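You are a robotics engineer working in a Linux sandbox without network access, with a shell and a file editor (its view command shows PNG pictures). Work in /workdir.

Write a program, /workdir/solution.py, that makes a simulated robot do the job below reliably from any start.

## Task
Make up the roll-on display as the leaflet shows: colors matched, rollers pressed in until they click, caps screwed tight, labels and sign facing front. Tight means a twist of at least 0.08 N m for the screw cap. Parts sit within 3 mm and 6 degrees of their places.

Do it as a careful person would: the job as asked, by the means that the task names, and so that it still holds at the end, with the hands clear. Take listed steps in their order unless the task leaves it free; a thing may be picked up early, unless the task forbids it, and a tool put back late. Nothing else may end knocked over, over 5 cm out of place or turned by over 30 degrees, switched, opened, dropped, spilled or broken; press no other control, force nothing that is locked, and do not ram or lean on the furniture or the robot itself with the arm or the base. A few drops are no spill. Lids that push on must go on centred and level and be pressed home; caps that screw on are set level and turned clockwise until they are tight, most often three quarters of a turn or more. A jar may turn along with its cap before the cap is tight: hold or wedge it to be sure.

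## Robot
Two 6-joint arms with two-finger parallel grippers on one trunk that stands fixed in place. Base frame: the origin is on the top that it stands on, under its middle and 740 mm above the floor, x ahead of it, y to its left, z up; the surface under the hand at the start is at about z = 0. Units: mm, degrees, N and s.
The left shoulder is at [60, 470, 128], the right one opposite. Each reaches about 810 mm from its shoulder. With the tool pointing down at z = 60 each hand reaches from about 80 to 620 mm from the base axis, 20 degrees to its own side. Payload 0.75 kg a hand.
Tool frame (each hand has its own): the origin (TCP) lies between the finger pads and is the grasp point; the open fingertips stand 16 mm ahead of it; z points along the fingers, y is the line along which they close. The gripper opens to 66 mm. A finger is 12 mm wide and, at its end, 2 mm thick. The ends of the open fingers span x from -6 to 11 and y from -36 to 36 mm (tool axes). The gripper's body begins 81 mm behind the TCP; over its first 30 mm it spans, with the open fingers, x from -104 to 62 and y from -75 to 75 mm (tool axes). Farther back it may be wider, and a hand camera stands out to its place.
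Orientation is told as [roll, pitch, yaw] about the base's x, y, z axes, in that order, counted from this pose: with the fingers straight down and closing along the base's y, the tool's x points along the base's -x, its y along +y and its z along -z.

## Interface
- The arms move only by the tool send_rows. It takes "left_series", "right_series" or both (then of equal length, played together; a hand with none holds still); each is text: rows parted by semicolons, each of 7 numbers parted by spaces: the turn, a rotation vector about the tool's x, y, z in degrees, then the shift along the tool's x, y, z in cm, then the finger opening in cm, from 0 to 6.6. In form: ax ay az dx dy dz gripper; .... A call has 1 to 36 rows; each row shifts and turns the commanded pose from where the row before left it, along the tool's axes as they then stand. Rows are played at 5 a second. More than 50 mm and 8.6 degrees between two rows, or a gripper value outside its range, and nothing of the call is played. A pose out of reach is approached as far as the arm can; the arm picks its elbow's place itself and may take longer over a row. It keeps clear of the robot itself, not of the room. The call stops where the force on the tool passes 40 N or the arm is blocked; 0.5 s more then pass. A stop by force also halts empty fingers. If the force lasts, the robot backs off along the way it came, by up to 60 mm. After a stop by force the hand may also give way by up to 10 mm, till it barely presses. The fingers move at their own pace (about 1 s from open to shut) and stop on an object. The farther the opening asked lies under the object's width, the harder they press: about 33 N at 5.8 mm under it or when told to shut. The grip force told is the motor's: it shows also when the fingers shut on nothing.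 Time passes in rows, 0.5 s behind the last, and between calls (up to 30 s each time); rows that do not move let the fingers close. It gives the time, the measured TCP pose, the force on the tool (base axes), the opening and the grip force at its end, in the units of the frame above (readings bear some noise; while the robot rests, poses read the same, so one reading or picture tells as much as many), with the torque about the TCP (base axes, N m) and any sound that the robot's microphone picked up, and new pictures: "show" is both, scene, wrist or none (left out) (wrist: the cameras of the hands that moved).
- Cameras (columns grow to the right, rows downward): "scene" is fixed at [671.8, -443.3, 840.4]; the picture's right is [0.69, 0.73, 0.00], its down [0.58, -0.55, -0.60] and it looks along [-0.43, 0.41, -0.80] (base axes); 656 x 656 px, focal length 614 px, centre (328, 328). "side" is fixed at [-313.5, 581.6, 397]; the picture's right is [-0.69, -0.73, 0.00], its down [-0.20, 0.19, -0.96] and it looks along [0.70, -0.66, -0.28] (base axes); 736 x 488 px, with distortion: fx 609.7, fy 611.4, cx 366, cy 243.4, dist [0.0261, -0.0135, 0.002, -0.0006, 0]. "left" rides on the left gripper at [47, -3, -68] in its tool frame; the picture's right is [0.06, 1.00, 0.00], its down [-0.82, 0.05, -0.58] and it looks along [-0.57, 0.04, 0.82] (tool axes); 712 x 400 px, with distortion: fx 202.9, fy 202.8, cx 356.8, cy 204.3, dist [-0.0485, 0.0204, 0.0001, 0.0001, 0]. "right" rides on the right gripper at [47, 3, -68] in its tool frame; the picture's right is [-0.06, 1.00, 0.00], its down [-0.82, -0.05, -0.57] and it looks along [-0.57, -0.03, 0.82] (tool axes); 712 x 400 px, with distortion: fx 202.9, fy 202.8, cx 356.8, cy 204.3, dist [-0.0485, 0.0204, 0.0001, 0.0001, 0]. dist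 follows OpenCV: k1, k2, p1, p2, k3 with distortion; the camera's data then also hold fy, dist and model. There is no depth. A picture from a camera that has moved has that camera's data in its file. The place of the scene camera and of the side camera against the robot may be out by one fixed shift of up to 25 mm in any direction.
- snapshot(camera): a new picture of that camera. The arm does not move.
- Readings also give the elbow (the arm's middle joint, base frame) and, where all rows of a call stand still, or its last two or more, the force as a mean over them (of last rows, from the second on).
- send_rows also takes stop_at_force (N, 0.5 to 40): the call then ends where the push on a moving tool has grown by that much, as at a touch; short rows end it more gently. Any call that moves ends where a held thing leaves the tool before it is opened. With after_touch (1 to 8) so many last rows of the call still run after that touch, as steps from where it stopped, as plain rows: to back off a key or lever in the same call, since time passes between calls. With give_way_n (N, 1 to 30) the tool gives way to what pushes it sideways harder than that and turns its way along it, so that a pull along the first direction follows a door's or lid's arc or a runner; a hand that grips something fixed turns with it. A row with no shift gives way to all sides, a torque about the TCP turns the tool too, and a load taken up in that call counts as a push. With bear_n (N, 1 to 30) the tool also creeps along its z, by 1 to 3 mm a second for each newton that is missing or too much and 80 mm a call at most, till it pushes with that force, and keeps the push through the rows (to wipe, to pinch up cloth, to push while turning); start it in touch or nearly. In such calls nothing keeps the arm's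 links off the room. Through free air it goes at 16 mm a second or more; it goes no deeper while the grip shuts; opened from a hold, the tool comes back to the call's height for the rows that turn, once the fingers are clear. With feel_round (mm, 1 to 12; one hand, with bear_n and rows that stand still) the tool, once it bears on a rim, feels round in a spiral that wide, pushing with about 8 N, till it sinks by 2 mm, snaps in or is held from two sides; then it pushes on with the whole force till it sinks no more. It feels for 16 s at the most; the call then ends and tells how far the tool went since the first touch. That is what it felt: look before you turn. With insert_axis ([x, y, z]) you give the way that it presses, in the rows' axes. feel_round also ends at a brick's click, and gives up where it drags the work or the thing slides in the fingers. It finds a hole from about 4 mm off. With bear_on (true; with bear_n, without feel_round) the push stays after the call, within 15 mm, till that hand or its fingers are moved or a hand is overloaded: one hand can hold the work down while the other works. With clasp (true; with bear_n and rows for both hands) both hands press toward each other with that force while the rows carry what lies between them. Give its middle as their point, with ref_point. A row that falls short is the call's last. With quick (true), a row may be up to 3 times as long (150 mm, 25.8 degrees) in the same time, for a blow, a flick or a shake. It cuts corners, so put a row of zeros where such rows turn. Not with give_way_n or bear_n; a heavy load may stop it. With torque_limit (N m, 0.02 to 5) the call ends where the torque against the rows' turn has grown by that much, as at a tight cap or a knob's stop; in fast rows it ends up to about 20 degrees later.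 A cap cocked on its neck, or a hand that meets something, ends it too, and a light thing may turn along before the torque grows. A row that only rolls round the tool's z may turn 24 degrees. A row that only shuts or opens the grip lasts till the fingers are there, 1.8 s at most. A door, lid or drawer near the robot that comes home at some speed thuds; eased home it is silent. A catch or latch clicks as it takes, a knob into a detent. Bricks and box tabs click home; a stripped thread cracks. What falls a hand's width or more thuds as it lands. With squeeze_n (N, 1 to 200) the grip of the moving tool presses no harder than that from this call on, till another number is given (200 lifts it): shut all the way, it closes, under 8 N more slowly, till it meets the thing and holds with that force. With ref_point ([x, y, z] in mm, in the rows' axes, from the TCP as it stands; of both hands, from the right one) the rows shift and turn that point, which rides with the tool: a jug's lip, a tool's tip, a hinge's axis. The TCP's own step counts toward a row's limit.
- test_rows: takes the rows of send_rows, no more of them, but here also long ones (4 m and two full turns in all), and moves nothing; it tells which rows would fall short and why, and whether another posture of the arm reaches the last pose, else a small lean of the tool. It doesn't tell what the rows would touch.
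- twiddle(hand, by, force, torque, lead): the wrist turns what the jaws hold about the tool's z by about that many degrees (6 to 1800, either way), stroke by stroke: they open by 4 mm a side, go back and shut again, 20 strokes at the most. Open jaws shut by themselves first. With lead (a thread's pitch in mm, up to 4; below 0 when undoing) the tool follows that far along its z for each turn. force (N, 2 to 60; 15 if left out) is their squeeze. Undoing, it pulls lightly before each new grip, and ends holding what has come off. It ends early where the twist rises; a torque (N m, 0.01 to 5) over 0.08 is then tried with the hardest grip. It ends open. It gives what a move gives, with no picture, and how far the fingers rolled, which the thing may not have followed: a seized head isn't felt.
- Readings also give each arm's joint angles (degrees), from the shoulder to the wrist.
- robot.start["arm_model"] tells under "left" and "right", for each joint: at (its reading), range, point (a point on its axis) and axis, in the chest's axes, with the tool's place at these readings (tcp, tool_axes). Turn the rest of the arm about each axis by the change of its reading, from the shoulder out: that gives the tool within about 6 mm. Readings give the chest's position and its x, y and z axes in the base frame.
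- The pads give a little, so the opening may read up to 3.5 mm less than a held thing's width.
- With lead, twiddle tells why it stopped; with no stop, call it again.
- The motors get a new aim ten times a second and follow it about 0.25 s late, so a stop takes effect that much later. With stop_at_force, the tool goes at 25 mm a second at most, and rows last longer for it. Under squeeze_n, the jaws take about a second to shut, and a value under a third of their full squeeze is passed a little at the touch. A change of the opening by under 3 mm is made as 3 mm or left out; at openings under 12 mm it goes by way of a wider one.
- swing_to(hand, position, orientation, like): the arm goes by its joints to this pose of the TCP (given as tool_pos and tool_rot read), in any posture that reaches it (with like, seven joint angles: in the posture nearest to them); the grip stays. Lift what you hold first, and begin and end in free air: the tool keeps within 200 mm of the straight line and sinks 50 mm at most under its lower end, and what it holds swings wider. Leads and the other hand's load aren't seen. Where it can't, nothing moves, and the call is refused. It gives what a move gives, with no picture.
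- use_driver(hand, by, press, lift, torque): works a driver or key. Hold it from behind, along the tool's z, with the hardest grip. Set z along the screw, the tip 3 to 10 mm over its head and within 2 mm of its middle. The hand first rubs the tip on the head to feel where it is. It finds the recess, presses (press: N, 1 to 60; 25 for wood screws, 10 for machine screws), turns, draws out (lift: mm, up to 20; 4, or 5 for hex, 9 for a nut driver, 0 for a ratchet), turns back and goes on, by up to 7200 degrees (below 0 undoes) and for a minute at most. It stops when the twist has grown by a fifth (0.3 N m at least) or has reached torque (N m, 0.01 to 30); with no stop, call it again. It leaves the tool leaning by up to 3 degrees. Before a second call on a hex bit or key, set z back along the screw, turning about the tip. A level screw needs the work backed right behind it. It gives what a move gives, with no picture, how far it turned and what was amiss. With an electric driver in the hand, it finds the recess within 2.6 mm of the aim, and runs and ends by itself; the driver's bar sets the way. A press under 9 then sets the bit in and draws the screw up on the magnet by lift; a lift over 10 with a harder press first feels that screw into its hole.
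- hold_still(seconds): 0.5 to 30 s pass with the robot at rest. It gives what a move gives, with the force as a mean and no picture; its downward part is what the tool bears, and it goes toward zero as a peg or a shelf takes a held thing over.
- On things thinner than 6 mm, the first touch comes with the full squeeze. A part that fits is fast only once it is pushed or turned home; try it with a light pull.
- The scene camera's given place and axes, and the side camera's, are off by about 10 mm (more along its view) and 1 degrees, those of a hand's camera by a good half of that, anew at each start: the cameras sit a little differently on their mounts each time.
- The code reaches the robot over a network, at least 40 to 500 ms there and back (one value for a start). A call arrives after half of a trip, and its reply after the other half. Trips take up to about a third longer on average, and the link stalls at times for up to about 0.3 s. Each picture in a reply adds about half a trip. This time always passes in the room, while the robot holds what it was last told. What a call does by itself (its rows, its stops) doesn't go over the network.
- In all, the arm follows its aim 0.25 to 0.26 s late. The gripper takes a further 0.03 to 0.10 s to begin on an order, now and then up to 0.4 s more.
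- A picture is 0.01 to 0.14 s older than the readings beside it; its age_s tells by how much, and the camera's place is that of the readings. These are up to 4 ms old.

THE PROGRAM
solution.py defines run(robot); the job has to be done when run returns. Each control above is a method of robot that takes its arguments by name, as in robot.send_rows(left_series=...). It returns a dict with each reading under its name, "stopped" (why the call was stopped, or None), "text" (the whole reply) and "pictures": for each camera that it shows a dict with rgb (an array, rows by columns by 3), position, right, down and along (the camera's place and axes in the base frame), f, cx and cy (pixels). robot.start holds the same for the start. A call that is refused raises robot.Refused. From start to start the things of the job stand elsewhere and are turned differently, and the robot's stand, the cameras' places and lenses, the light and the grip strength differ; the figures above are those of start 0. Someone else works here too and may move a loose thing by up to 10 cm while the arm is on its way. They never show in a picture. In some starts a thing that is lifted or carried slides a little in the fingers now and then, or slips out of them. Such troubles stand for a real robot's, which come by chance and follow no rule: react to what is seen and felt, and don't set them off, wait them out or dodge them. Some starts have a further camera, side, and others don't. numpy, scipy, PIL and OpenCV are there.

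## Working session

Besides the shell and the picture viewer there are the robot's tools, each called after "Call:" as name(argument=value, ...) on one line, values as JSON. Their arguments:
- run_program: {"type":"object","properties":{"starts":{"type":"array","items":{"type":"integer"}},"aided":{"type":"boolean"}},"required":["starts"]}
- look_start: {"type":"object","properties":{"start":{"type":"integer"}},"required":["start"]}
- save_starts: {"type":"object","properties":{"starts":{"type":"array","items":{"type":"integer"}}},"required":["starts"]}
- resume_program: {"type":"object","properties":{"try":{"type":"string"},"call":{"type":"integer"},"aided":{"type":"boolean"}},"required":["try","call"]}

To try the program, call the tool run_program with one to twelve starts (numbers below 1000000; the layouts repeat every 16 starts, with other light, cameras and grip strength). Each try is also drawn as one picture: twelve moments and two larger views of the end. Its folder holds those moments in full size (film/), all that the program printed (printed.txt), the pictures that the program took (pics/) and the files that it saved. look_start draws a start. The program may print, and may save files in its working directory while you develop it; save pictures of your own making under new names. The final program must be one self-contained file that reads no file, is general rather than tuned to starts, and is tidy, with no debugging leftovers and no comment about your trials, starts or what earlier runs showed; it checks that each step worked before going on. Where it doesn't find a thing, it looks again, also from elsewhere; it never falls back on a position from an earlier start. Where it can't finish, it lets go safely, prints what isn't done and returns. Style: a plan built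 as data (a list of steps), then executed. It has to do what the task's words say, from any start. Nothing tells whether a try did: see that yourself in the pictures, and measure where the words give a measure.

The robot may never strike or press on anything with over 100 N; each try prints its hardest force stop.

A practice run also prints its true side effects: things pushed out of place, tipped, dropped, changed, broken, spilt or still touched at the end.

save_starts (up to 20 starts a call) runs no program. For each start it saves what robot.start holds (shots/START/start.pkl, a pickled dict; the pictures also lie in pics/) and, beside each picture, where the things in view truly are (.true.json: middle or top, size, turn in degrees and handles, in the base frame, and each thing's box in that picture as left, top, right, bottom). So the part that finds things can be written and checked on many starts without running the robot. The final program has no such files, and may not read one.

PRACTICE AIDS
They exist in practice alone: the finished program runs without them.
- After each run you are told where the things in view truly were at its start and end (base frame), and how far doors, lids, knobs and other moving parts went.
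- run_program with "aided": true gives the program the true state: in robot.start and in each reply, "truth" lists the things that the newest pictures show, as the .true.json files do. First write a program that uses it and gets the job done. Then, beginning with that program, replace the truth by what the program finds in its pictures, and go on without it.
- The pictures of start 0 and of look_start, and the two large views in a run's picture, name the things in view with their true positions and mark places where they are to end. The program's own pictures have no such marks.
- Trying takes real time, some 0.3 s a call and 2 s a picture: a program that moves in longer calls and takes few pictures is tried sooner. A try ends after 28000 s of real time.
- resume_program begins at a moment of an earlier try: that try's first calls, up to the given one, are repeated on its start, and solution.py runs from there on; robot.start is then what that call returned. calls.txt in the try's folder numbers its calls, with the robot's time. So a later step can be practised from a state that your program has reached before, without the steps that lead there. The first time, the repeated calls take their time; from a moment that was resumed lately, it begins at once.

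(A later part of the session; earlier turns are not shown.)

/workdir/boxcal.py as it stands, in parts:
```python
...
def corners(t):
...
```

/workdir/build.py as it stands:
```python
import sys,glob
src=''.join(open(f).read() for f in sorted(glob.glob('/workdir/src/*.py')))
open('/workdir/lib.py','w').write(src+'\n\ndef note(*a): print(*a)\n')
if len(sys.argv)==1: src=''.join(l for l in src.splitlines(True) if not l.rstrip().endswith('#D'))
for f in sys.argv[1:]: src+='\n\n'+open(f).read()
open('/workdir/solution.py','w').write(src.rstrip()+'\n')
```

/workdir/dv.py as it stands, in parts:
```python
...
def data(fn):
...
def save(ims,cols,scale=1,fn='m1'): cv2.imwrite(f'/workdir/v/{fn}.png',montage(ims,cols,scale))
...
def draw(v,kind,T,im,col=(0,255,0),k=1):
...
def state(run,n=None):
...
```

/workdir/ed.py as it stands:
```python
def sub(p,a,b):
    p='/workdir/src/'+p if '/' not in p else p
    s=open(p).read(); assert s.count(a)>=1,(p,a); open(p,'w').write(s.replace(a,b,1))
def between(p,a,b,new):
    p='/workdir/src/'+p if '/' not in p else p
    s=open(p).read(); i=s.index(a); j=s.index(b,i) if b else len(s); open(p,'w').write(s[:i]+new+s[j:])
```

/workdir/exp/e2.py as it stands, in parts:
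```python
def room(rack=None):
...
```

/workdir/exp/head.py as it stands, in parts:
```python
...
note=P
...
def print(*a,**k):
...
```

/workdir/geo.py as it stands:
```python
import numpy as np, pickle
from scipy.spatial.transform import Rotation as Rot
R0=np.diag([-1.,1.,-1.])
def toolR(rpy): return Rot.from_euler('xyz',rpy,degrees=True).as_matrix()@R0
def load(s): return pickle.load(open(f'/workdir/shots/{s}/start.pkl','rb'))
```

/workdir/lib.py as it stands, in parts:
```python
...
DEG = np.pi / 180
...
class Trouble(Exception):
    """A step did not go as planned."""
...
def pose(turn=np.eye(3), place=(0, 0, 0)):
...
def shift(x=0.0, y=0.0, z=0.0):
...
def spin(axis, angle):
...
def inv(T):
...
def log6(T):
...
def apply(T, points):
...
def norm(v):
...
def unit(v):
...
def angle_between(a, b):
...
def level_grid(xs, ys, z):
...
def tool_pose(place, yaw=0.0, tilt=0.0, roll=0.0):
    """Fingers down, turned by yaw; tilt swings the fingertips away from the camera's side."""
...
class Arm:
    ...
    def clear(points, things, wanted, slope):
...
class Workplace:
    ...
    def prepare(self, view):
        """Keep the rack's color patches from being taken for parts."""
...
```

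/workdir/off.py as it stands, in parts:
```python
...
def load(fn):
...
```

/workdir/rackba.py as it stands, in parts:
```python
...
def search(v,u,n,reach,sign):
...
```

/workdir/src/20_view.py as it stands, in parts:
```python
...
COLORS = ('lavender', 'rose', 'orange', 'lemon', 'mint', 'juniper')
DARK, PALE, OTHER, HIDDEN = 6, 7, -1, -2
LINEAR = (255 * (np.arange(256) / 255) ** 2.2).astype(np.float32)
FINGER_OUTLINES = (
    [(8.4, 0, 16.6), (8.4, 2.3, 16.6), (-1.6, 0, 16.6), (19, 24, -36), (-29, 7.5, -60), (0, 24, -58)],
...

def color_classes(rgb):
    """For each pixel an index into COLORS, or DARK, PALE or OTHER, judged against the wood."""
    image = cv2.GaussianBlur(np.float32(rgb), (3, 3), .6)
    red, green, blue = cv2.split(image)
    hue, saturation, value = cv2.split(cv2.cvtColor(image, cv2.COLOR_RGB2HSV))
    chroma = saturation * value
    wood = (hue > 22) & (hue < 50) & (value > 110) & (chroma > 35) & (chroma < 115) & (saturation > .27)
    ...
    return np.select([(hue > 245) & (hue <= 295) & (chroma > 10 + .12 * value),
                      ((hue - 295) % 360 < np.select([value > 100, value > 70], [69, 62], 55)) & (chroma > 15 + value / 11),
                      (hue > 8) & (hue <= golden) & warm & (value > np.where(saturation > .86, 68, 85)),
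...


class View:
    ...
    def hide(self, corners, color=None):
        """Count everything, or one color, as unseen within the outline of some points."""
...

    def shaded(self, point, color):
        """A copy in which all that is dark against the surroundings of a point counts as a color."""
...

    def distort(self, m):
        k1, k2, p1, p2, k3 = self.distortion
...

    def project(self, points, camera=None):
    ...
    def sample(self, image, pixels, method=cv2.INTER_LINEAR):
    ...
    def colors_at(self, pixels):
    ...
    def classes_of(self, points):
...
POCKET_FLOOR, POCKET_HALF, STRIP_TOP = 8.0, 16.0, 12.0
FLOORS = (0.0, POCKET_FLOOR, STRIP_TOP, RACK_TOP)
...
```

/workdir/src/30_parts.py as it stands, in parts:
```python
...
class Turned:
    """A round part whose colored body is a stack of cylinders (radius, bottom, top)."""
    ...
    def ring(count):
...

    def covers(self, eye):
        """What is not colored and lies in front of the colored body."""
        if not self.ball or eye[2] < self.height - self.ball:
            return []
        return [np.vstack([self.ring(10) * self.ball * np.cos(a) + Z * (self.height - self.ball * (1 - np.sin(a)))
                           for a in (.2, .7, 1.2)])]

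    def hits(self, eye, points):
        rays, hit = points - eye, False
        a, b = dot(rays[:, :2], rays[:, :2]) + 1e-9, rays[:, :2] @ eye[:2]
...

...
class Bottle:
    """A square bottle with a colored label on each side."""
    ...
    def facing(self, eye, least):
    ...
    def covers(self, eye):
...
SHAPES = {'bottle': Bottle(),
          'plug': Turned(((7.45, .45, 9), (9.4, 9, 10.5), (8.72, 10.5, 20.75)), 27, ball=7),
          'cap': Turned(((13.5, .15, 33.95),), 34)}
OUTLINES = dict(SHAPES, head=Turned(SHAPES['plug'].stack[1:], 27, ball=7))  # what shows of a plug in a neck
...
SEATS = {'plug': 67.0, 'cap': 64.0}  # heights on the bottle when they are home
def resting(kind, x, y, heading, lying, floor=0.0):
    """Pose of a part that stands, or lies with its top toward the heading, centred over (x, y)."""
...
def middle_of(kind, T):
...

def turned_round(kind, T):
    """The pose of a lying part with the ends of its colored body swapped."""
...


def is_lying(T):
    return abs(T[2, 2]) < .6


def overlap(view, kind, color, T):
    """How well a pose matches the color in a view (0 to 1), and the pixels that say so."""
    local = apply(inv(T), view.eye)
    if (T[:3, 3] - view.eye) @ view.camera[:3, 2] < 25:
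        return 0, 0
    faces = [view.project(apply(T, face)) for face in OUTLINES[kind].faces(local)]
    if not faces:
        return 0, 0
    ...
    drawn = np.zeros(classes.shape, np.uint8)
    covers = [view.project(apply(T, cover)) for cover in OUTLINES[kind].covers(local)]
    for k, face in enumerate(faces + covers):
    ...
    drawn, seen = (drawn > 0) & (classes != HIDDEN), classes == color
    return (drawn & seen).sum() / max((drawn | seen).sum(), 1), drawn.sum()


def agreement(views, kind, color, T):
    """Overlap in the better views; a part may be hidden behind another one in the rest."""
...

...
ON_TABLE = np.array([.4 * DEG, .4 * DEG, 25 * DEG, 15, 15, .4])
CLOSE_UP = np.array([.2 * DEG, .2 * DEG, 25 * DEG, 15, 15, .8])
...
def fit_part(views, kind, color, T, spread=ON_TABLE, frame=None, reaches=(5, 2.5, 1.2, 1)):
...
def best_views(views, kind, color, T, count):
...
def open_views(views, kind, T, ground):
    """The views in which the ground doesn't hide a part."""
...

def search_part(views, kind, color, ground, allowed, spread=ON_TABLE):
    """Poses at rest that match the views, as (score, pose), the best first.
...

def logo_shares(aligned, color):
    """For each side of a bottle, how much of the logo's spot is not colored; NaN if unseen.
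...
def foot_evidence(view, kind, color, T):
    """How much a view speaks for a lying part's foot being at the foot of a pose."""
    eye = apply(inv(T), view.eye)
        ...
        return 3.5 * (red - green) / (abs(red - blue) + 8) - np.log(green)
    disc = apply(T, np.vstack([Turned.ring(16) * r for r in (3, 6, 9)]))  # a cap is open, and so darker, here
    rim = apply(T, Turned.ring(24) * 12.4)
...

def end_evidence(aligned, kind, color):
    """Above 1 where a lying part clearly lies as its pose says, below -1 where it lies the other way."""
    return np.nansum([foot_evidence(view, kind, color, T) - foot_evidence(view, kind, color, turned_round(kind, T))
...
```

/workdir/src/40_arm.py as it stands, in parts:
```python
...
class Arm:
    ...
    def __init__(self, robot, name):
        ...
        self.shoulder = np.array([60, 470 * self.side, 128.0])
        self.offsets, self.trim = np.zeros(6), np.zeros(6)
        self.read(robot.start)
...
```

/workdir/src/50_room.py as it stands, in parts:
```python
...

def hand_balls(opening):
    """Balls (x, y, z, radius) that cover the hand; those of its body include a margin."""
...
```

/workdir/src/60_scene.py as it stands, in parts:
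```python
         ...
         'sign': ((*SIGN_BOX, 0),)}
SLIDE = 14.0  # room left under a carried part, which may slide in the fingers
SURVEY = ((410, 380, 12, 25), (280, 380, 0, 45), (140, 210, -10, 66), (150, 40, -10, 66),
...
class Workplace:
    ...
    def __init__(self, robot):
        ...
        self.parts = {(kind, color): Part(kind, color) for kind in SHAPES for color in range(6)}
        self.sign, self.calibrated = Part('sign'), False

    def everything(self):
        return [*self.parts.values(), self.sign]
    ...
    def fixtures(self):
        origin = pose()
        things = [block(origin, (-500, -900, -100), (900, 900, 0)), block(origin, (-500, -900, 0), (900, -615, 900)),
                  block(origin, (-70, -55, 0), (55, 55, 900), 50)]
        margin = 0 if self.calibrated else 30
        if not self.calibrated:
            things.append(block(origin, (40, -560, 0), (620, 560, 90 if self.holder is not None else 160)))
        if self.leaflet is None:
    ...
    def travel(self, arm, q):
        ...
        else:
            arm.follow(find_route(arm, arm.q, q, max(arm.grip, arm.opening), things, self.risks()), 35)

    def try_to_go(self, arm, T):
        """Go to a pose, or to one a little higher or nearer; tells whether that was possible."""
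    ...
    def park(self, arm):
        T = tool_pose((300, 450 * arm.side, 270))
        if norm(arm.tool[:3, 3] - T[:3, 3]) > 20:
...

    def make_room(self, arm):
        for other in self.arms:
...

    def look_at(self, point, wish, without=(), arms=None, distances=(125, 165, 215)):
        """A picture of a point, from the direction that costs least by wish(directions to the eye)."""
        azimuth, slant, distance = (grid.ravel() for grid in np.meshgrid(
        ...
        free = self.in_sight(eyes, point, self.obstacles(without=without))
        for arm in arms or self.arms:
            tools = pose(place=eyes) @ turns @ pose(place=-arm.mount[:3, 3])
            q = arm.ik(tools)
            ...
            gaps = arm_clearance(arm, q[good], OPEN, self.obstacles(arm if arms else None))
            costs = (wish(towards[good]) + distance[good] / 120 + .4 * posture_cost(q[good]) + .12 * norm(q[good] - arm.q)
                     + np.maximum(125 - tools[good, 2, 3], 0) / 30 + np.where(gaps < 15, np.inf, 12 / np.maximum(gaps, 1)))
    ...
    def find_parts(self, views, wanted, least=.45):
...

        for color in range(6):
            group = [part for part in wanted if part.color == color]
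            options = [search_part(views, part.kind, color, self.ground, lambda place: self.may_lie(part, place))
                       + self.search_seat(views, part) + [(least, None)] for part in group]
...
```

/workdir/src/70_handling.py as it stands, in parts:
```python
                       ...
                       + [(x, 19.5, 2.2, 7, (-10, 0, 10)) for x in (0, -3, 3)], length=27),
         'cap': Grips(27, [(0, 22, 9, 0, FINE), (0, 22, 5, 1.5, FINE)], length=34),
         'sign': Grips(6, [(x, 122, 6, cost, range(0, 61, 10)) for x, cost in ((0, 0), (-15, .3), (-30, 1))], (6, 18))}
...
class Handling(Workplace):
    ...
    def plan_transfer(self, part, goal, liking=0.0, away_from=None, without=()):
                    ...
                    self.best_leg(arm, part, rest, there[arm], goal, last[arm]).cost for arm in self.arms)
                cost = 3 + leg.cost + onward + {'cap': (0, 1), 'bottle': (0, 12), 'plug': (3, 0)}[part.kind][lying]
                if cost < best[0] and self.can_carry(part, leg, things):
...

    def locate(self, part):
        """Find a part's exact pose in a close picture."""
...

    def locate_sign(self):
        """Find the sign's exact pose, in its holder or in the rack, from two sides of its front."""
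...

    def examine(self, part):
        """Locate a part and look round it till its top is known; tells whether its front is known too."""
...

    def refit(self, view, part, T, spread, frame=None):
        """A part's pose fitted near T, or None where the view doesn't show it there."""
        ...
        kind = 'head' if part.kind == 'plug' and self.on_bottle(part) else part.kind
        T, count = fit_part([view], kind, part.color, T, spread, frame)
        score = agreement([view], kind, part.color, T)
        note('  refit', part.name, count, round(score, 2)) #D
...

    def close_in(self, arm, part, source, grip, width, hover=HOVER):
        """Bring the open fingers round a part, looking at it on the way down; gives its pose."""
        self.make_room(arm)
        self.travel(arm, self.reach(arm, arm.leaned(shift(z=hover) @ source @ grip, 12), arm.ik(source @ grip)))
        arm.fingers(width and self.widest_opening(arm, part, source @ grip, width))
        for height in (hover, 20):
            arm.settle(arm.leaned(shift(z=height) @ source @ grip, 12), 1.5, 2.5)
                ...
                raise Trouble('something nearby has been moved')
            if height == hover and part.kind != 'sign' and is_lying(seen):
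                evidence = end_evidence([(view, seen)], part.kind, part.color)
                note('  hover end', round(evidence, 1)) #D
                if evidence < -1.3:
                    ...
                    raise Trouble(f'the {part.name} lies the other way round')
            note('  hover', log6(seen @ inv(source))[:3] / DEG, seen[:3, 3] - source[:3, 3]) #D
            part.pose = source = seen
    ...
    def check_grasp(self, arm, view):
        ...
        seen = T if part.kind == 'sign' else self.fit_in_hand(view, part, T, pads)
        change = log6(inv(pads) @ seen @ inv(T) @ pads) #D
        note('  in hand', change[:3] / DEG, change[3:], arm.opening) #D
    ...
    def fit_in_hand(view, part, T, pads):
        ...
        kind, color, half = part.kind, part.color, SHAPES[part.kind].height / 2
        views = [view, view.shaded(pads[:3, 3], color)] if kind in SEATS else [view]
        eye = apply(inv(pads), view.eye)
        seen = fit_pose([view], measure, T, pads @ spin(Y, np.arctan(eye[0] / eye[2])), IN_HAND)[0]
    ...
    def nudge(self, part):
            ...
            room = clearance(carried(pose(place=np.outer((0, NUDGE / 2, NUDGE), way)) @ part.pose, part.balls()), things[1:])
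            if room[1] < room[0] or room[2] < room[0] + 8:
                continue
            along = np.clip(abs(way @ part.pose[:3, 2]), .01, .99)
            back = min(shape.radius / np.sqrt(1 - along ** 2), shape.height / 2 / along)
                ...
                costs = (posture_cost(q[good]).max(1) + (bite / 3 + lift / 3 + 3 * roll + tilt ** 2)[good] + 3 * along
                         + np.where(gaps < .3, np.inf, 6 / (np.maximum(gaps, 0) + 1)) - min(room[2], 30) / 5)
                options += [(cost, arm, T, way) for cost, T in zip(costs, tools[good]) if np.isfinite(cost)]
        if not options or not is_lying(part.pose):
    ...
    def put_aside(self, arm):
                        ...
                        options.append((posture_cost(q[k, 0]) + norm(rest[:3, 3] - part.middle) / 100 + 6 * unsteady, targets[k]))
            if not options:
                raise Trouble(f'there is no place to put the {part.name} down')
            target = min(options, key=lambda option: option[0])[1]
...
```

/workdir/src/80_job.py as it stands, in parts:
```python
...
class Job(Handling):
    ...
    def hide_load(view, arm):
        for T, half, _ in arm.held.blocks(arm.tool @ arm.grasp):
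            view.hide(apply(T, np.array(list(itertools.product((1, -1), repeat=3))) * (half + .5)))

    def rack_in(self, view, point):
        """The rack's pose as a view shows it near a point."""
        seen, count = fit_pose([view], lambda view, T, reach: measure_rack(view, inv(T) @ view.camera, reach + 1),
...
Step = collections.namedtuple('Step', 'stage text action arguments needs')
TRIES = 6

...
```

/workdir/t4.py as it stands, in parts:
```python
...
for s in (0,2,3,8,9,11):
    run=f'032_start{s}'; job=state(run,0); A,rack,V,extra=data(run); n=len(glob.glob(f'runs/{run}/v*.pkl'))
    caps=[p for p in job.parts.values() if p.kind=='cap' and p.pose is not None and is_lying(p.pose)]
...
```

```bash
cd /workdir && cat > p1.py <<'E'
from ed import *
# ---- colours
sub('20_view.py',"FINGER_OUTLINES = (","""HUES = ((265, 28, .12), (324, 29, .05), (20, 14, .66), (50, 15, .6), (130, 45, .12), (220, 22, .2))  # middle, range, least saturation
FINGER_OUTLINES = (""")
sub('20_view.py',"""def color_classes(rgb):
    \"\"\"For each pixel an index into COLORS, or DARK, PALE or OTHER, judged against the wood.\"\"\"
    image = cv2.GaussianBlur(np.float32(rgb), (3, 3), .6)
    red, green, blue = cv2.split(image)
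    hue, saturation, value = cv2.split(cv2.cvtColor(image, cv2.COLOR_RGB2HSV))
""","""def channels(rgb):
    \"\"\"Red, green, blue, hue, saturation and value of a slightly smoothed picture.\"\"\"
    image = cv2.GaussianBlur(np.float32(rgb), (3, 3), .6)
    return *cv2.split(image), *cv2.split(cv2.cvtColor(image, cv2.COLOR_RGB2HSV))


def color_classes(rgb):
    \"\"\"For each pixel an index into COLORS, or DARK, PALE or OTHER, judged against the wood.\"\"\"
    red, green, blue, hue, saturation, value = channels(rgb)
""")
sub('20_view.py',"(chroma > 15 + value / 11),","(chroma > np.where((value > 190) & (hue < 340) & (hue > 295), 22, 15 + value / 11)),")
between('20_view.py',"    def shaded(self","    def distort(","""    def recolored(self, mask, color):
        other = copy.copy(self)
        other.classes = np.where(mask & (self.classes != HIDDEN), color, self.classes).astype(np.int16)
        return other

    def by_hue(self, color):
        \"\"\"A copy in which a color also counts where it is dull with shade or washed out by light.\"\"\"
        (hue, saturation, value), (middle, reach, least) = channels(self.rgb)[3:], HUES[color]
        return self.recolored((np.abs(hue - middle) < reach) & (saturation > least) & (value > 40), color)

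    def shaded(self, point, color):
        \"\"\"A copy in which all that is dark against the surroundings of a point counts as a color.\"\"\"
        value = self.rgb.max(-1)
        around = self.project(point) + level_grid(*[np.arange(-60, 61, 4)] * 2, 0).reshape(-1, 3)[:, :2]
        return self.recolored(value < .55 * np.percentile(self.sample(value, around), 88), color)

""")
# ---- parts
between('30_parts.py',"def turned_round(","def overlap(","""def is_lying(T):
    return abs(T[2, 2]) < .6


def turned_round(kind, T):
    \"\"\"The pose of a part with the ends of its colored body swapped.\"\"\"
    middle = pose(place=apply(T, Z * SHAPES[kind].colored_middle))
    return middle @ spin(Z if is_lying(T) else X, np.pi) @ inv(middle) @ T


""")
sub('30_parts.py',"def agreement(views","""def clearer(view, kind, color, T):
    \"\"\"The view, or its copy with the color told by hue alone if that shows a part more fully.\"\"\"
    other = view.by_hue(color)
    return other if overlap(other, kind, color, T)[0] > overlap(view, kind, color, T)[0] + .08 else view


def agreement(views""")
between('30_parts.py',"def search_part(","def logo_shares(","""def fit_headings(views, kind, color, place, lying, floor, spread, count):
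    \"\"\"Poses at rest near a place, fitted from some of the most likely headings.\"\"\"
    headings = np.arange(0, 360 if lying else 90 if kind == 'bottle' else 1, 22.5) * DEG
    options = sorted((resting(kind, *place[:2], heading, lying, floor) for heading in headings),
                     key=lambda option: -agreement(views, kind, color, option))
    return [fit_part(views, kind, color, option, spread)[0] for option in options[:count]]


def search_part(views, kind, color, ground, allowed, close=False):
    \"\"\"Poses at rest that match the views, as (score, pose), the best first.

    ground(points) is the height of what a part would rest on; allowed(place) limits the search.
    \"\"\"
    found, tried = [], []
    for rough, T, lying, floor in guess_poses(views, kind, color, ground, allowed):
        place = middle_of(kind, T)
        if len(tried) > 7 or rough < .12:
            break
        repeats = sum(way == lying and norm(place - other) < 25 for other, way in tried)
        if repeats > 1:
            continue
        tried.append((place, lying))
        shown = open_views(views, kind, T, ground)
        likelihood = .12 * (floor == POCKET_FLOOR) - .1 * (lying and kind == 'bottle')
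        for option in fit_headings(best_views(shown, kind, color, T, 4), kind, color, place, lying, floor,
                                   CLOSE_UP if close else ON_TABLE, 12 if close and not repeats else 3 if lying else 1):
            if abs(middle_of(kind, option)[2] - place[2]) < 7 and allowed(middle_of(kind, option)):
                found.append((agreement(shown, kind, color, option) + likelihood, option))
    return sorted(found, key=lambda f: -f[0])


""")
sub('30_parts.py',"for a lying part's foot being","for a part's foot being")
between('30_parts.py',"    disc = apply(T, np.vstack([Turned.ring(16) * r for r in (3, 6, 9)]))","def end_evidence","""    disc = apply(T, np.vstack([Turned.ring(16) * r for r in (2, 5, 7.5)]))  # a cap is open, and so darker, here
    if unit(eye)[2] > -.35 or (view.classes_of(disc) == HIDDEN).any():
        return 0.0
    inner, rim = (view.colors_at(view.project(points)).max(1) for points in (disc, apply(T, Turned.ring(24) * 12)))
    darkest_closed = .5 if COLORS[color] in ('lavender', 'mint', 'juniper') else .62
    return size * np.clip((darkest_closed - np.percentile(inner, 25) / np.median(rim)) / .12, -1, 1)


""")
sub('30_parts.py',"Above 1 where a lying part clearly lies as its pose says, below -1 where it lies the other way.","Above 1 where a part's ends are clearly as its pose says, below -1 where they are swapped.")
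# ---- scene
sub('60_scene.py',"""        things = [block(origin, (-500, -900, -100), (900, 900, 0)), block(origin, (-500, -900, 0), (900, -615, 900)),
                  block(origin, (-70, -55, 0), (55, 55, 900), 50)]
""","""        things = [block(origin, *box) for box in (TABLE, WALL, SILL, POST)]
""")
sub('60_scene.py',"""        origin = pose()
""","")
sub('60_scene.py',"block(origin, *box)","block(pose(), *box)")
sub('60_scene.py',"block(origin, (40,","block(pose(), (40,")
sub('60_scene.py',"SLIDE = 14.0","""TABLE, POST = ((-500, -900, -100), (900, 900, 0)), ((-70, -55, 0), (55, 55, 900), 50)
WALL, SILL = ((-500, -900, 0), (900, -610, 900)), ((-500, -900, 280), (900, -585, 900))
SLIDE = 14.0""")
sub('60_scene.py',"        self.sign, self.calibrated = Part('sign'), False\n","        self.sign, self.calibrated = Part('sign'), False\n        self.last_eyes = collections.deque([np.zeros(3)], 8)\n")
between('60_scene.py',"        else:\n            arm.follow(find_route(","    def try_to_go","""            return
        opening, home = max(arm.grip, arm.opening), arm.ik(arm.parked)
        try:
            route = find_route(arm, arm.q, q, opening, things, self.risks())
        except NoWay:
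            route = [point for ends in ((arm.q, home), (home, q))
                     for point in find_route(arm, *ends, opening, things, self.risks())]
        arm.follow(route, 35)

""")
between('60_scene.py',"        T = tool_pose((300, 450","    def make_room","""        if norm(arm.tool[:3, 3] - arm.parked[:3, 3]) > 20:
            self.travel(arm, arm.ik(arm.parked))

""")
sub('40_arm.py',"        self.offsets, self.trim = ","        self.parked = tool_pose((300, 450 * self.side, 270))\n        self.offsets, self.trim = ")
sub('60_scene.py',"distances=(125, 165, 215)):\n        \"\"\"A picture of a point, from the direction that costs least by wish(directions to the eye).\"\"\"",
"distances=(125, 165, 215, 290)):\n        \"\"\"A picture of a point, from the direction that costs least by wish(directions to the eye).\n\n        Places that were looked from just before are avoided.\n        \"\"\"")
sub('60_scene.py',"""            costs = (wish(towards[good]) + distance[good] / 120 + .4""","""            costs = (wish(towards[good]) + (distance[good] / 150) ** 1.5 + 2.5 * repeats[good] + .4""")
sub('60_scene.py',"        for arm in arms or self.arms:\n","        repeats = (norm(eyes[:, None] - np.array(self.last_eyes)) < 40).sum(1)\n        for arm in arms or self.arms:\n")
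sub('60_scene.py',"""            self.make_room(arm)
            try:
                arm.grip = OPEN""","""            self.make_room(arm)
            self.last_eyes.append((arm.fk(q) @ arm.mount)[:3, 3])
            try:
                arm.grip = OPEN""")
sub('60_scene.py',"""        for color in range(6):
            group = [part for part in wanted if part.color == color]
""","""        for known, view in itertools.product(self.lying_about(), views):
            if known.kind in SHAPES and known not in wanted:
                view.hide(corners(known.blocks()[:1], 1.5), known.color)
        for color in range(6):
            group = [part for part in wanted if part.color == color]
""")
sub('50_room.py',"def hand_balls(","""def corners(blocks, margin):
    signs = np.array(list(itertools.product((1, -1), repeat=3)))
    return np.vstack([apply(T, signs * (half + margin)) for T, half, _ in blocks])


def hand_balls(""")
between('80_job.py',"        for T, half, _ in arm.held.blocks","\n    def rack_in","""        for box in arm.held.blocks(arm.tool @ arm.grasp):
            view.hide(corners([box], .5))
""")
# ---- handling
sub('70_handling.py',"[part.kind][lying]","[part.kind][int(lying)]")
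sub('70_handling.py',"(0, 22, 5, 1.5, FINE)], length=34)","(0, 22, 5, 1.5, FINE), (0, 12, 7, 3, (-150, -135, 135, 150))], length=34)")
between('70_handling.py',"    def locate(self, part):","    def locate_sign","""    def search_near(self, views, part):
        \"\"\"The best score and pose of a part near its known place, in close views.\"\"\"
        kind, color = part.kind, part.color
        found = self.search_seat(views, part) + search_part(
            views, kind, color, self.ground, lambda place: norm((place - part.middle)[:2]) < 40 and self.may_lie(part, place), True)
        if abs(part.pose[2, 2]) > .99 and min(np.abs(part.pose[2, 3] - FLOORS)) < 3 or is_lying(part.pose) and part.views:
            T = fit_part(views, kind, color, part.pose, CLOSE_UP)[0]
            found.append((agreement(views, kind, color, T), T))
        note('locate', part.name, len(views), [(round(s, 2), middle_of(part.kind, T).round(1), is_lying(T)) for s, T in sorted(found, key=lambda f: -f[0])[:2]]) #D
        return max(found + [(0, part.pose)], key=lambda option: option[0])

    def look_round(self, part, wish, views):
        \"\"\"A picture of a part from a direction other than those of some views.\"\"\"
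        return self.look_at(part.middle, lambda d: wish(d) + sum(
            4 * (angle_between(d, view.eye - part.middle) < 25 * DEG) for view in views), [part])

    def locate(self, part):
        \"\"\"Find a part's exact pose in a close picture, or in two where one leaves doubt.\"\"\"
        for _ in range(4):
            part.missed |= part.pose is None
            self.find_missed()
            if part.pose is None:
                raise Trouble(f'the {part.name} is not to be found')
            slant, views = (0 if is_lying(part.pose) else 20 if part.kind == 'cap' else 42) * DEG, []
            for _ in range(2):
                views.append(self.look_round(part, lambda d: 3.5 * np.abs(angle_between(d, Z) - slant), views))
                score, T = self.search_near([clearer(view, part.kind, part.color, part.pose) for view in views], part)
                if score > (.74 if part.kind == 'bottle' else .8) and is_lying(T) == is_lying(part.pose):
                    break
            part.missed = score < .5
            if not part.missed:
                same = norm(middle_of(part.kind, T) - part.middle) < 10
                part.pose, part.views = T, views + part.views[:6] * int(same)
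                return
        raise Trouble(f'the {part.name} is not where it seemed to be')

""")
between('70_handling.py',"    def examine(self, part):","    def refit(","""    def weigh_ends(self, part, aligned):
        \"\"\"The evidence of the views that have a free sight of the part's nearer end.\"\"\"
        things, ends = self.obstacles(without=[part]), apply(part.pose, [0 * Z, SHAPES[part.kind].height * Z])
        if part.kind == 'cap':
            aligned = [(view, T) for view, T in aligned if all(
                self.in_sight(view.eye, ends[norm(ends - view.eye).argmin()] + 7 * way, things) for way in (X, -X, Y, -Y))]
        return end_evidence(aligned, part.kind, part.color)

    def examine(self, part):
        \"\"\"Locate a part and look round it till its top is known; tells whether its front is known too.\"\"\"
        if part.kind == 'sign':
            return self.locate_sign()
        self.locate(part)
        kind, color, views = part.kind, part.color, []
        for doubt in (.9, .9, .9, .9, .5, .2, .2):
            aligned = [(view, fit_part([view], kind, color, part.pose, CLOSE_UP)[0]) for view in part.views]
            evidence = np.inf
            if is_lying(part.pose) or kind == 'cap':
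                evidence = self.weigh_ends(part, aligned)
                note('end', round(evidence, 2)) #D
            if evidence < -doubt:
                part.pose = fit_part(part.views[:1], kind, color, turned_round(kind, part.pose), CLOSE_UP)[0]
                if kind == 'bottle':
                    continue
            if abs(evidence) <= doubt:
                wanted = np.array([Z, Z] if kind == 'bottle' else [part.pose[:3, 2], -part.pose[:3, 2]])
            elif kind != 'bottle':
                return True
            else:
                shares = logo_shares(aligned, color)
                note('logo', shares) #D
                unseen = np.isnan(shares)
                if np.nan_to_num(shares).max() > .35 or unseen.sum() == 1:
                    part.pose = part.pose @ Bottle.sides[np.where(unseen, .35, shares).argmax()]
                    return True
                if is_lying(part.pose):
                    return False
                wanted = -(part.pose @ Bottle.sides)[unseen | ~unseen.any(), :3, 0]
            views.append(self.look_round(part, lambda d: -5 * np.clip(d @ wanted.T, 0, .65).sum(1), views))
            part.views.append(views[-1])
        raise Trouble(f'it is not clear which way the {part.name} faces')

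""")
sub('70_handling.py',"""        T, count = fit_part([view], kind, part.color, T, spread, frame)
""","""        view = clearer(view, kind, part.color, T)
        T, count = fit_part([view], kind, part.color, T, spread, frame)
""")
between('70_handling.py',"            if height == hover and part.kind != 'sign' and is_lying(seen):","            note('  hover',","""            if height == hover and part.kind != 'sign' and is_lying(seen):
                self.check_heading(part, view, seen)
""")
sub('70_handling.py',"    def close_in(self","""    def check_heading(self, part, view, T):
        \"\"\"See from close by that a lying part points the way that its grip was planned for.\"\"\"
        kind, color, planned = part.kind, part.color, part.pose
        if agreement([view], kind, color, T) < .72:
            score, other = self.search_near([view], part)
            T = other if score > agreement([view], kind, color, T) + .1 else T
        evidence = self.weigh_ends(part, [(view, T)])
        note('  hover end', round(evidence, 1)) #D
        if evidence < -1.3 or angle_between(T[:3, 2], planned[:3, 2]) > 14 * DEG:
            part.pose, part.views = T, [view]
            raise Trouble(f'the {part.name} lies otherwise than it seemed to')

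    def close_in(self""")
between('70_handling.py',"        views = [view, view.shaded(pads","        eye = apply(inv(pads)","""        view = clearer(view, kind, color, T)
        views = [view, view.shaded(pads[:3, 3], color)] if kind in SEATS else [view]
""")
sub('70_handling.py',"""        change = log6(inv(pads) @ seen""","""        aside = apply(inv(pads), apply(seen, np.clip(apply(inv(seen), pads[:3, 3]), 0, None) * Z))[1]
        seen = pads @ shift(y=np.clip(aside, -.6, .6) - aside) @ inv(pads) @ seen
        change = log6(inv(pads) @ seen""")
between('70_handling.py',"            if room[1] < room[0] or room[2]","            along = np.clip(abs(way","""            if min(room[1:]) < room[0] - .5:
                continue
""")
sub('70_handling.py',"+ np.where(gaps < .3, np.inf, 6 / (np.maximum(gaps, 0) + 1)) - min(room[2], 30) / 5)",
"+ np.where(gaps < .3, np.inf, 6 / (np.maximum(gaps, 0) + 1)) - min(room[2], 30) / 5\n                         + (room[2] < room[0] + 8) * (12 - 5 * way @ unit(arm.shoulder - part.middle)))")
sub('70_handling.py',"""            if not options:
                raise Trouble(f'there is no place""","""            for spot in self.free_spots(part, things) if part.kind in SHAPES else ():
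                balls = carried(part.pose, part.balls())
                target = pose(place=spot - part.middle * [1, 1, 0] - Z * (balls[:, 2] - balls[:, 3]).min()) @ part.pose
                q = arm.ik(target @ inv(arm.grasp))
                if not np.isnan(q).any() and arm_clearance(arm, q, arm.opening + 7, things) > 0:
                    options.append((20 + norm(spot - part.middle) / 100, target))
            if not options:
                raise Trouble(f'there is no place""")
sub('80_job.py',"TRIES = 6","TRIES = 8")
E
python3 p1.py && python3 build.py exp/head.py && sed -n '/def find_missed/,/^def posture/p' src/60_scene.py | head -8
```

```text
    def find_missed(self):
        """Look for the parts whose places are unknown: near the last place, then everywhere."""
        def missed():
            return [part for part in self.parts.values() if part.missed]

        views = []
        for part in missed():
            if part.pose is not None and part.missed:
```

```bash
cd /workdir && cat > p1.py <<'E'
from ed import *
between('70_handling.py',"        if abs(part.pose[2, 2]) > .99 and min(","        note('locate'","""        T = fit_part(views, kind, color, part.pose, CLOSE_UP)[0]
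        found.append((agreement(views, kind, color, T), T))
""")
sub('70_handling.py',"return max(found + [(0, part.pose)], key","return max(found, key")
sub('60_scene.py',"if known.kind in SHAPES and known not in wanted:","if known.kind in SHAPES and not known.seated and known not in wanted:")
E
python3 p1.py && python3 build.py exp/head.py && cat > t6.py <<'E'
from dv import *
import lib,sys
N=[]; lib.note=lambda *a:N.append(a)
for run in sys.argv[1:]:
    A,rack,V,extra=data(run); n=len(glob.glob(f'runs/{run}/v*.pkl')); tot=0; out=[]; last=None
    for i in range(n):
        h=pickle.load(open(f'runs/{run}/v{i}.pkl','rb'))['held']
        if not h or h[0]=='sign': last=None; continue
        v=V[i]; T=v.tool@(h[2] if last is None else last); pads=v.tool@PADS; N.clear(); tot+=1
        try:
            S=Handling.fit_in_hand(v,Part(h[0],h[1]),T,pads); c=log6(inv(pads)@S@inv(T)@pads); last=inv(v.tool)@S
            foot=norm(S[:3,3]-T[:3,3])
            if foot>1.6 or max(N[0][1])<.55: out.append(f"{i} {COLORS[h[1]]} {h[0]} {np.round(N[0][1],2)} n{N[0][2]} {N[1][1] if len(N)>1 else ''} d{foot:.1f} {c[1]/DEG:.0f}deg {c[3:].round(1)}")
        except Trouble as e: out.append(f'{i} {e} {N}')
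    print(run,tot); print('  '+'\n  '.join(out))
E
(timeout 550 python3 t6.py 032_start0 032_start2 032_start3 > a.txt &  timeout 550 python3 t6.py 032_start8 032_start9 032_start11 > b.txt; wait); cat a.txt b.txt | sed 's/  */ /g'
```

```text
032_start0 63
 42 lavender bottle [0.68] n29 0.74 d13.7 13deg [ 1.5 -0.3 10.4]
 43 lavender bottle [0.61] n27 0.74 d13.6 -14deg [ 0.6 0.1 -9.8]
 55 orange bottle [0.3] n5 0.72 d36.6 -3deg [-7.7 4.4 34.8]
 59 lemon bottle [0.97] n30 d2.1 -1deg [ 1.6 -0. 1.6]
 175 rose cap [0.92 0.56] n16 d1.7 -0deg [ 1.2 -0. 1.3]
032_start2 61
 32 lavender bottle [0.66] n23 0.77 d13.3 13deg [ 1.6 -0.2 10.2]
 33 lavender bottle [0.62] n35 0.74 d13.0 -13deg [ 0.5 0.1 -9.6]
 162 orange cap [0.9 0.6] n38 d1.6 0deg [ 0.8 -1. -0.1]
032_start3 71
 87 lemon bottle [0.66] n16 0.78 d8.1 7deg [0.6 0. 6.7]
 88 lemon bottle [0.69] n39 0.77 d8.0 -7deg [ 0.1 -0. -6.5]
 220 juniper bottle [0.62] n17 0.75 d24.8 0deg [ 5.5 -0.1 24.2]
 227 lavender plug [0.31 0.81] n42 d1.8 1deg [ 1.5 -0.2 0.9]
 278 juniper plug [0.93 0.91] n38 0.95 d4.4 1deg [4.2 0.2 1.7]
 360 rose cap [0.93 0.71] n40 d1.9 1deg [-2. 0.5 -0.5]
 361 the rose cap is not seen in the fingers [(' held', [np.float64(0.41), np.float64(0.34)], 14), (' SLID', np.float64(0.43))]
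 362 the rose cap is not seen in the fingers [(' held', [np.float64(0.41), np.float64(0.35)], 11), (' SLID', np.float64(0.43))]
032_start8 65
 32 lavender bottle [0.68] n30 0.78 d29.5 -16deg [ 8. 0.1 28.2]
 33 lavender bottle [0.] n0 0.71 d29.4 17deg [-15.5 0. -24.5]
 55 orange bottle [0.7] n28 0.74 d29.8 -16deg [ 7.2 0.1 28.4]
 56 the orange bottle is not seen in the fingers [(' held', [np.float64(0.2)], 2), (' SLID', np.float64(0.22))]
 101 juniper bottle [0.64] n27 0.73 d13.0 13deg [ 2.3 -0.1 8.1]
 102 juniper bottle [0.58] n24 0.69 d12.7 -13deg [-0.5 0.1 -8. ]
 153 lemon plug [0.5 0.49] n8 0.52 d0.6 -0deg [-0.5 0.1 -0.3]
 154 lemon plug [0.5 0.49] n7 0.52 d0.0 -0deg [ 0. -0. 0.]
 193 orange cap [0.79 0.54] n33 0.9 d11.2 -4deg [ 7. -0.5 -9.1]
032_start9 52
 54 rose bottle [0.71] n30 0.75 d19.6 7deg [ 5.7 0. 18.4]
 55 rose bottle [0.57] n26 0.77 d18.8 -7deg [ -4. -0.1 -17.8]
 367 lemon cap [0.97 0.94] n44 d1.7 5deg [ 0.1 -0.2 0.3]
032_start11 52
 40 rose bottle [0.69] n32 0.78 d18.4 5deg [ 4.6 0. 17.6]
 237 mint plug [0.89 0.94] n42 d1.8 0deg [ 1.6 -0. 1. ]
 243 mint plug [0.61 0.9 ] n48 d1.6 2deg [1.5 0.2 0.8]
```

```bash
cd /workdir && cat > t7.py <<'E'
from dv import *
import lib,sys
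N=[]; lib.note=lambda *a:N.append(a)
ims=[]
for s,i in eval(sys.argv[1]):
    run=s if isinstance(s,str) else f'032_start{s}'; A,rack,V,extra=data(run); job=state(run,0); v=job.prepare(V[i]); h=v.held; T=v.tool@h[2]; N.clear()
    im=np.ascontiguousarray(cv2.resize(np.ascontiguousarray(v.rgb[...,::-1]),None,fx=2,fy=2,interpolation=cv2.INTER_CUBIC)); draw(v,h[0],T,im,k=2)
    try: S=Handling.fit_in_hand(v,Part(h[0],h[1]),T,v.tool@PADS); draw(v,h[0],S,im,(0,0,255),k=2); d=norm(S[:3,3]-T[:3,3])
    except Trouble: d=-1
    im=im[130:560,570:860].copy(); cv2.putText(im,f'{s} {i} {np.round(N[0][1],2)} {N[1][1] if len(N)>1 else ""} d{d:.1f}',(3,14),0,.45,(0,255,255)); ims.append(im)
save(ims,5)
E
timeout 200 python3 t7.py "[(3,87),(0,42),(8,32),(8,55),(8,101),(9,54),(11,40),(3,220),(3,361),(8,153)]"
```

```text
(no output)
```

View /workdir/v/m1.png

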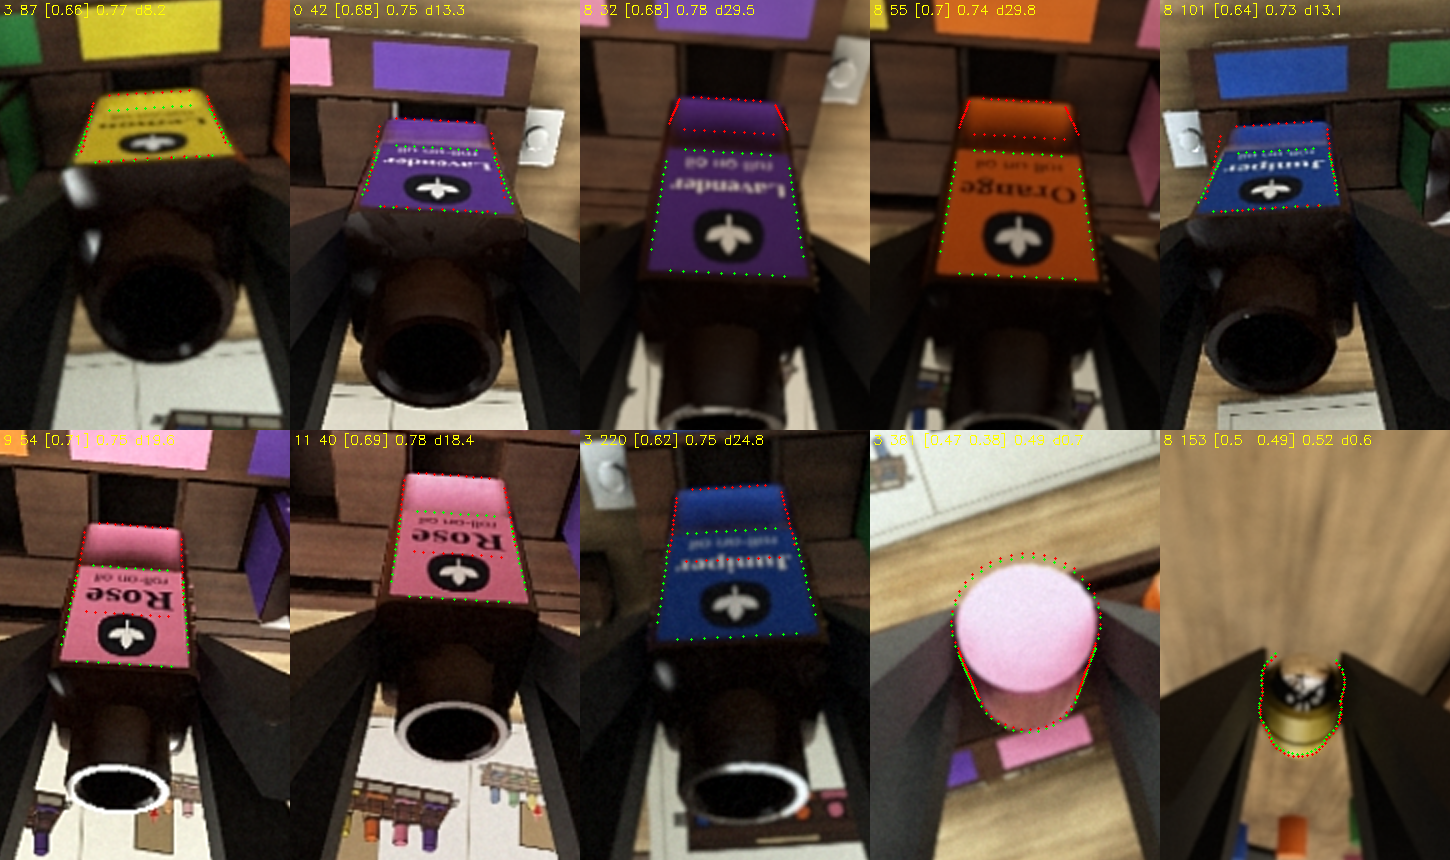

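```bash
cd /workdir && cat > p1.py <<'E'
from ed import *
sub('30_parts.py',"""    def hits(self, eye, points):""","""    def unsure(self, eye):
        return []

    def hits(self, eye, points):""")
sub('30_parts.py',"""    def covers(self, eye):
        return []
""","""    def covers(self, eye):
        return []

    def unsure(self, eye):
        \"\"\"What may or may not be colored: the logo's spot, and the glass that mirrors the rack's patches.\"\"\"
        spots = (Turned.ring(8)[:, [2, 0, 1]] * 7.5 + (-15.1, 0, self.logo),
                 [(-15.1, y, z) for y in (-15, 15) for z in (0, 21.5)])
        return [apply(side, spot) for side in self.facing(eye, .1) for spot in spots]
""")
between('30_parts.py',"    covers = [view.project(apply(T, cover))","    return (drawn & seen)","""    layers = [(1, face) for face in faces] + [
        (mark, view.project(apply(T, face)))
        for mark, group in ((0, OUTLINES[kind].covers(local)), (2, OUTLINES[kind].unsure(local))) for face in group]
    for mark, face in layers:
        inset = face.mean(0) + (face - face.mean(0)) * (1 - .45 / max(norm(face - face.mean(0)).mean(), 1))
        cv2.fillConvexPoly(drawn, cv2.convexHull(np.int32(np.clip(inset - (x0, y0), -9999, 9999) * 16)), mark, shift=4)
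    drawn, seen = (drawn == 1) & (classes != HIDDEN), (classes == color) & (drawn != 2)
""")
E
python3 p1.py && python3 build.py exp/head.py && cat > t5.py <<'E'
from dv import *
ims=[]
for s,i in ((3,361),(8,153),(3,403),(8,160)):
    run=f'032_start{s}'; A,rack,V,extra=data(run); job=state(run,0); v=job.prepare(V[i]); c=v.held[1]
    for w in (None,v,v.by_hue(c)):
        im=np.ascontiguousarray(v.rgb[...,::-1]).copy()
        if w is not None: im[w.classes==c]=(0,255,0)
        ims.append(cv2.resize(im[100:260,296:416],None,fx=2,fy=2,interpolation=0))
    if i in (361,153):
        for y in range(140,230,12): print(i,y,[round(float(x[y,357]),2) for x in channels(v.rgb)])
save(ims,6)
E
timeout 100 python3 t5.py
```

```text
361 140 [240.05, 228.64, 244.08, 284.35, 0.06, 244.08]
361 152 [241.8, 228.05, 246.53, 284.66, 0.07, 246.53]
361 164 [242.53, 221.64, 242.28, 300.72, 0.09, 242.53]
361 176 [241.64, 206.61, 234.92, 311.51, 0.14, 241.64]
361 188 [237.25, 187.72, 216.17, 325.54, 0.21, 237.25]
361 200 [144.17, 84.86, 78.06, 6.18, 0.46, 144.17]
361 212 [154.19, 93.72, 83.33, 8.8, 0.46, 154.19]
361 224 [218.19, 139.42, 171.72, 335.39, 0.36, 218.19]
153 140 [144.14, 116.86, 80.39, 34.33, 0.44, 144.14]
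153 152 [149.28, 121.17, 83.58, 34.33, 0.44, 149.28]
153 164 [149.22, 123.75, 86.75, 35.54, 0.42, 149.22]
153 176 [144.8, 115.83, 76.05, 34.72, 0.47, 144.8]
153 188 [163.81, 148.47, 130.5, 32.38, 0.2, 163.81]
153 200 [28.58, 25.74, 21.44, 36.18, 0.25, 28.58]
153 212 [186.67, 167.61, 95.97, 47.39, 0.49, 186.67]
153 224 [194.73, 174.7, 87.81, 48.76, 0.55, 194.73]
```

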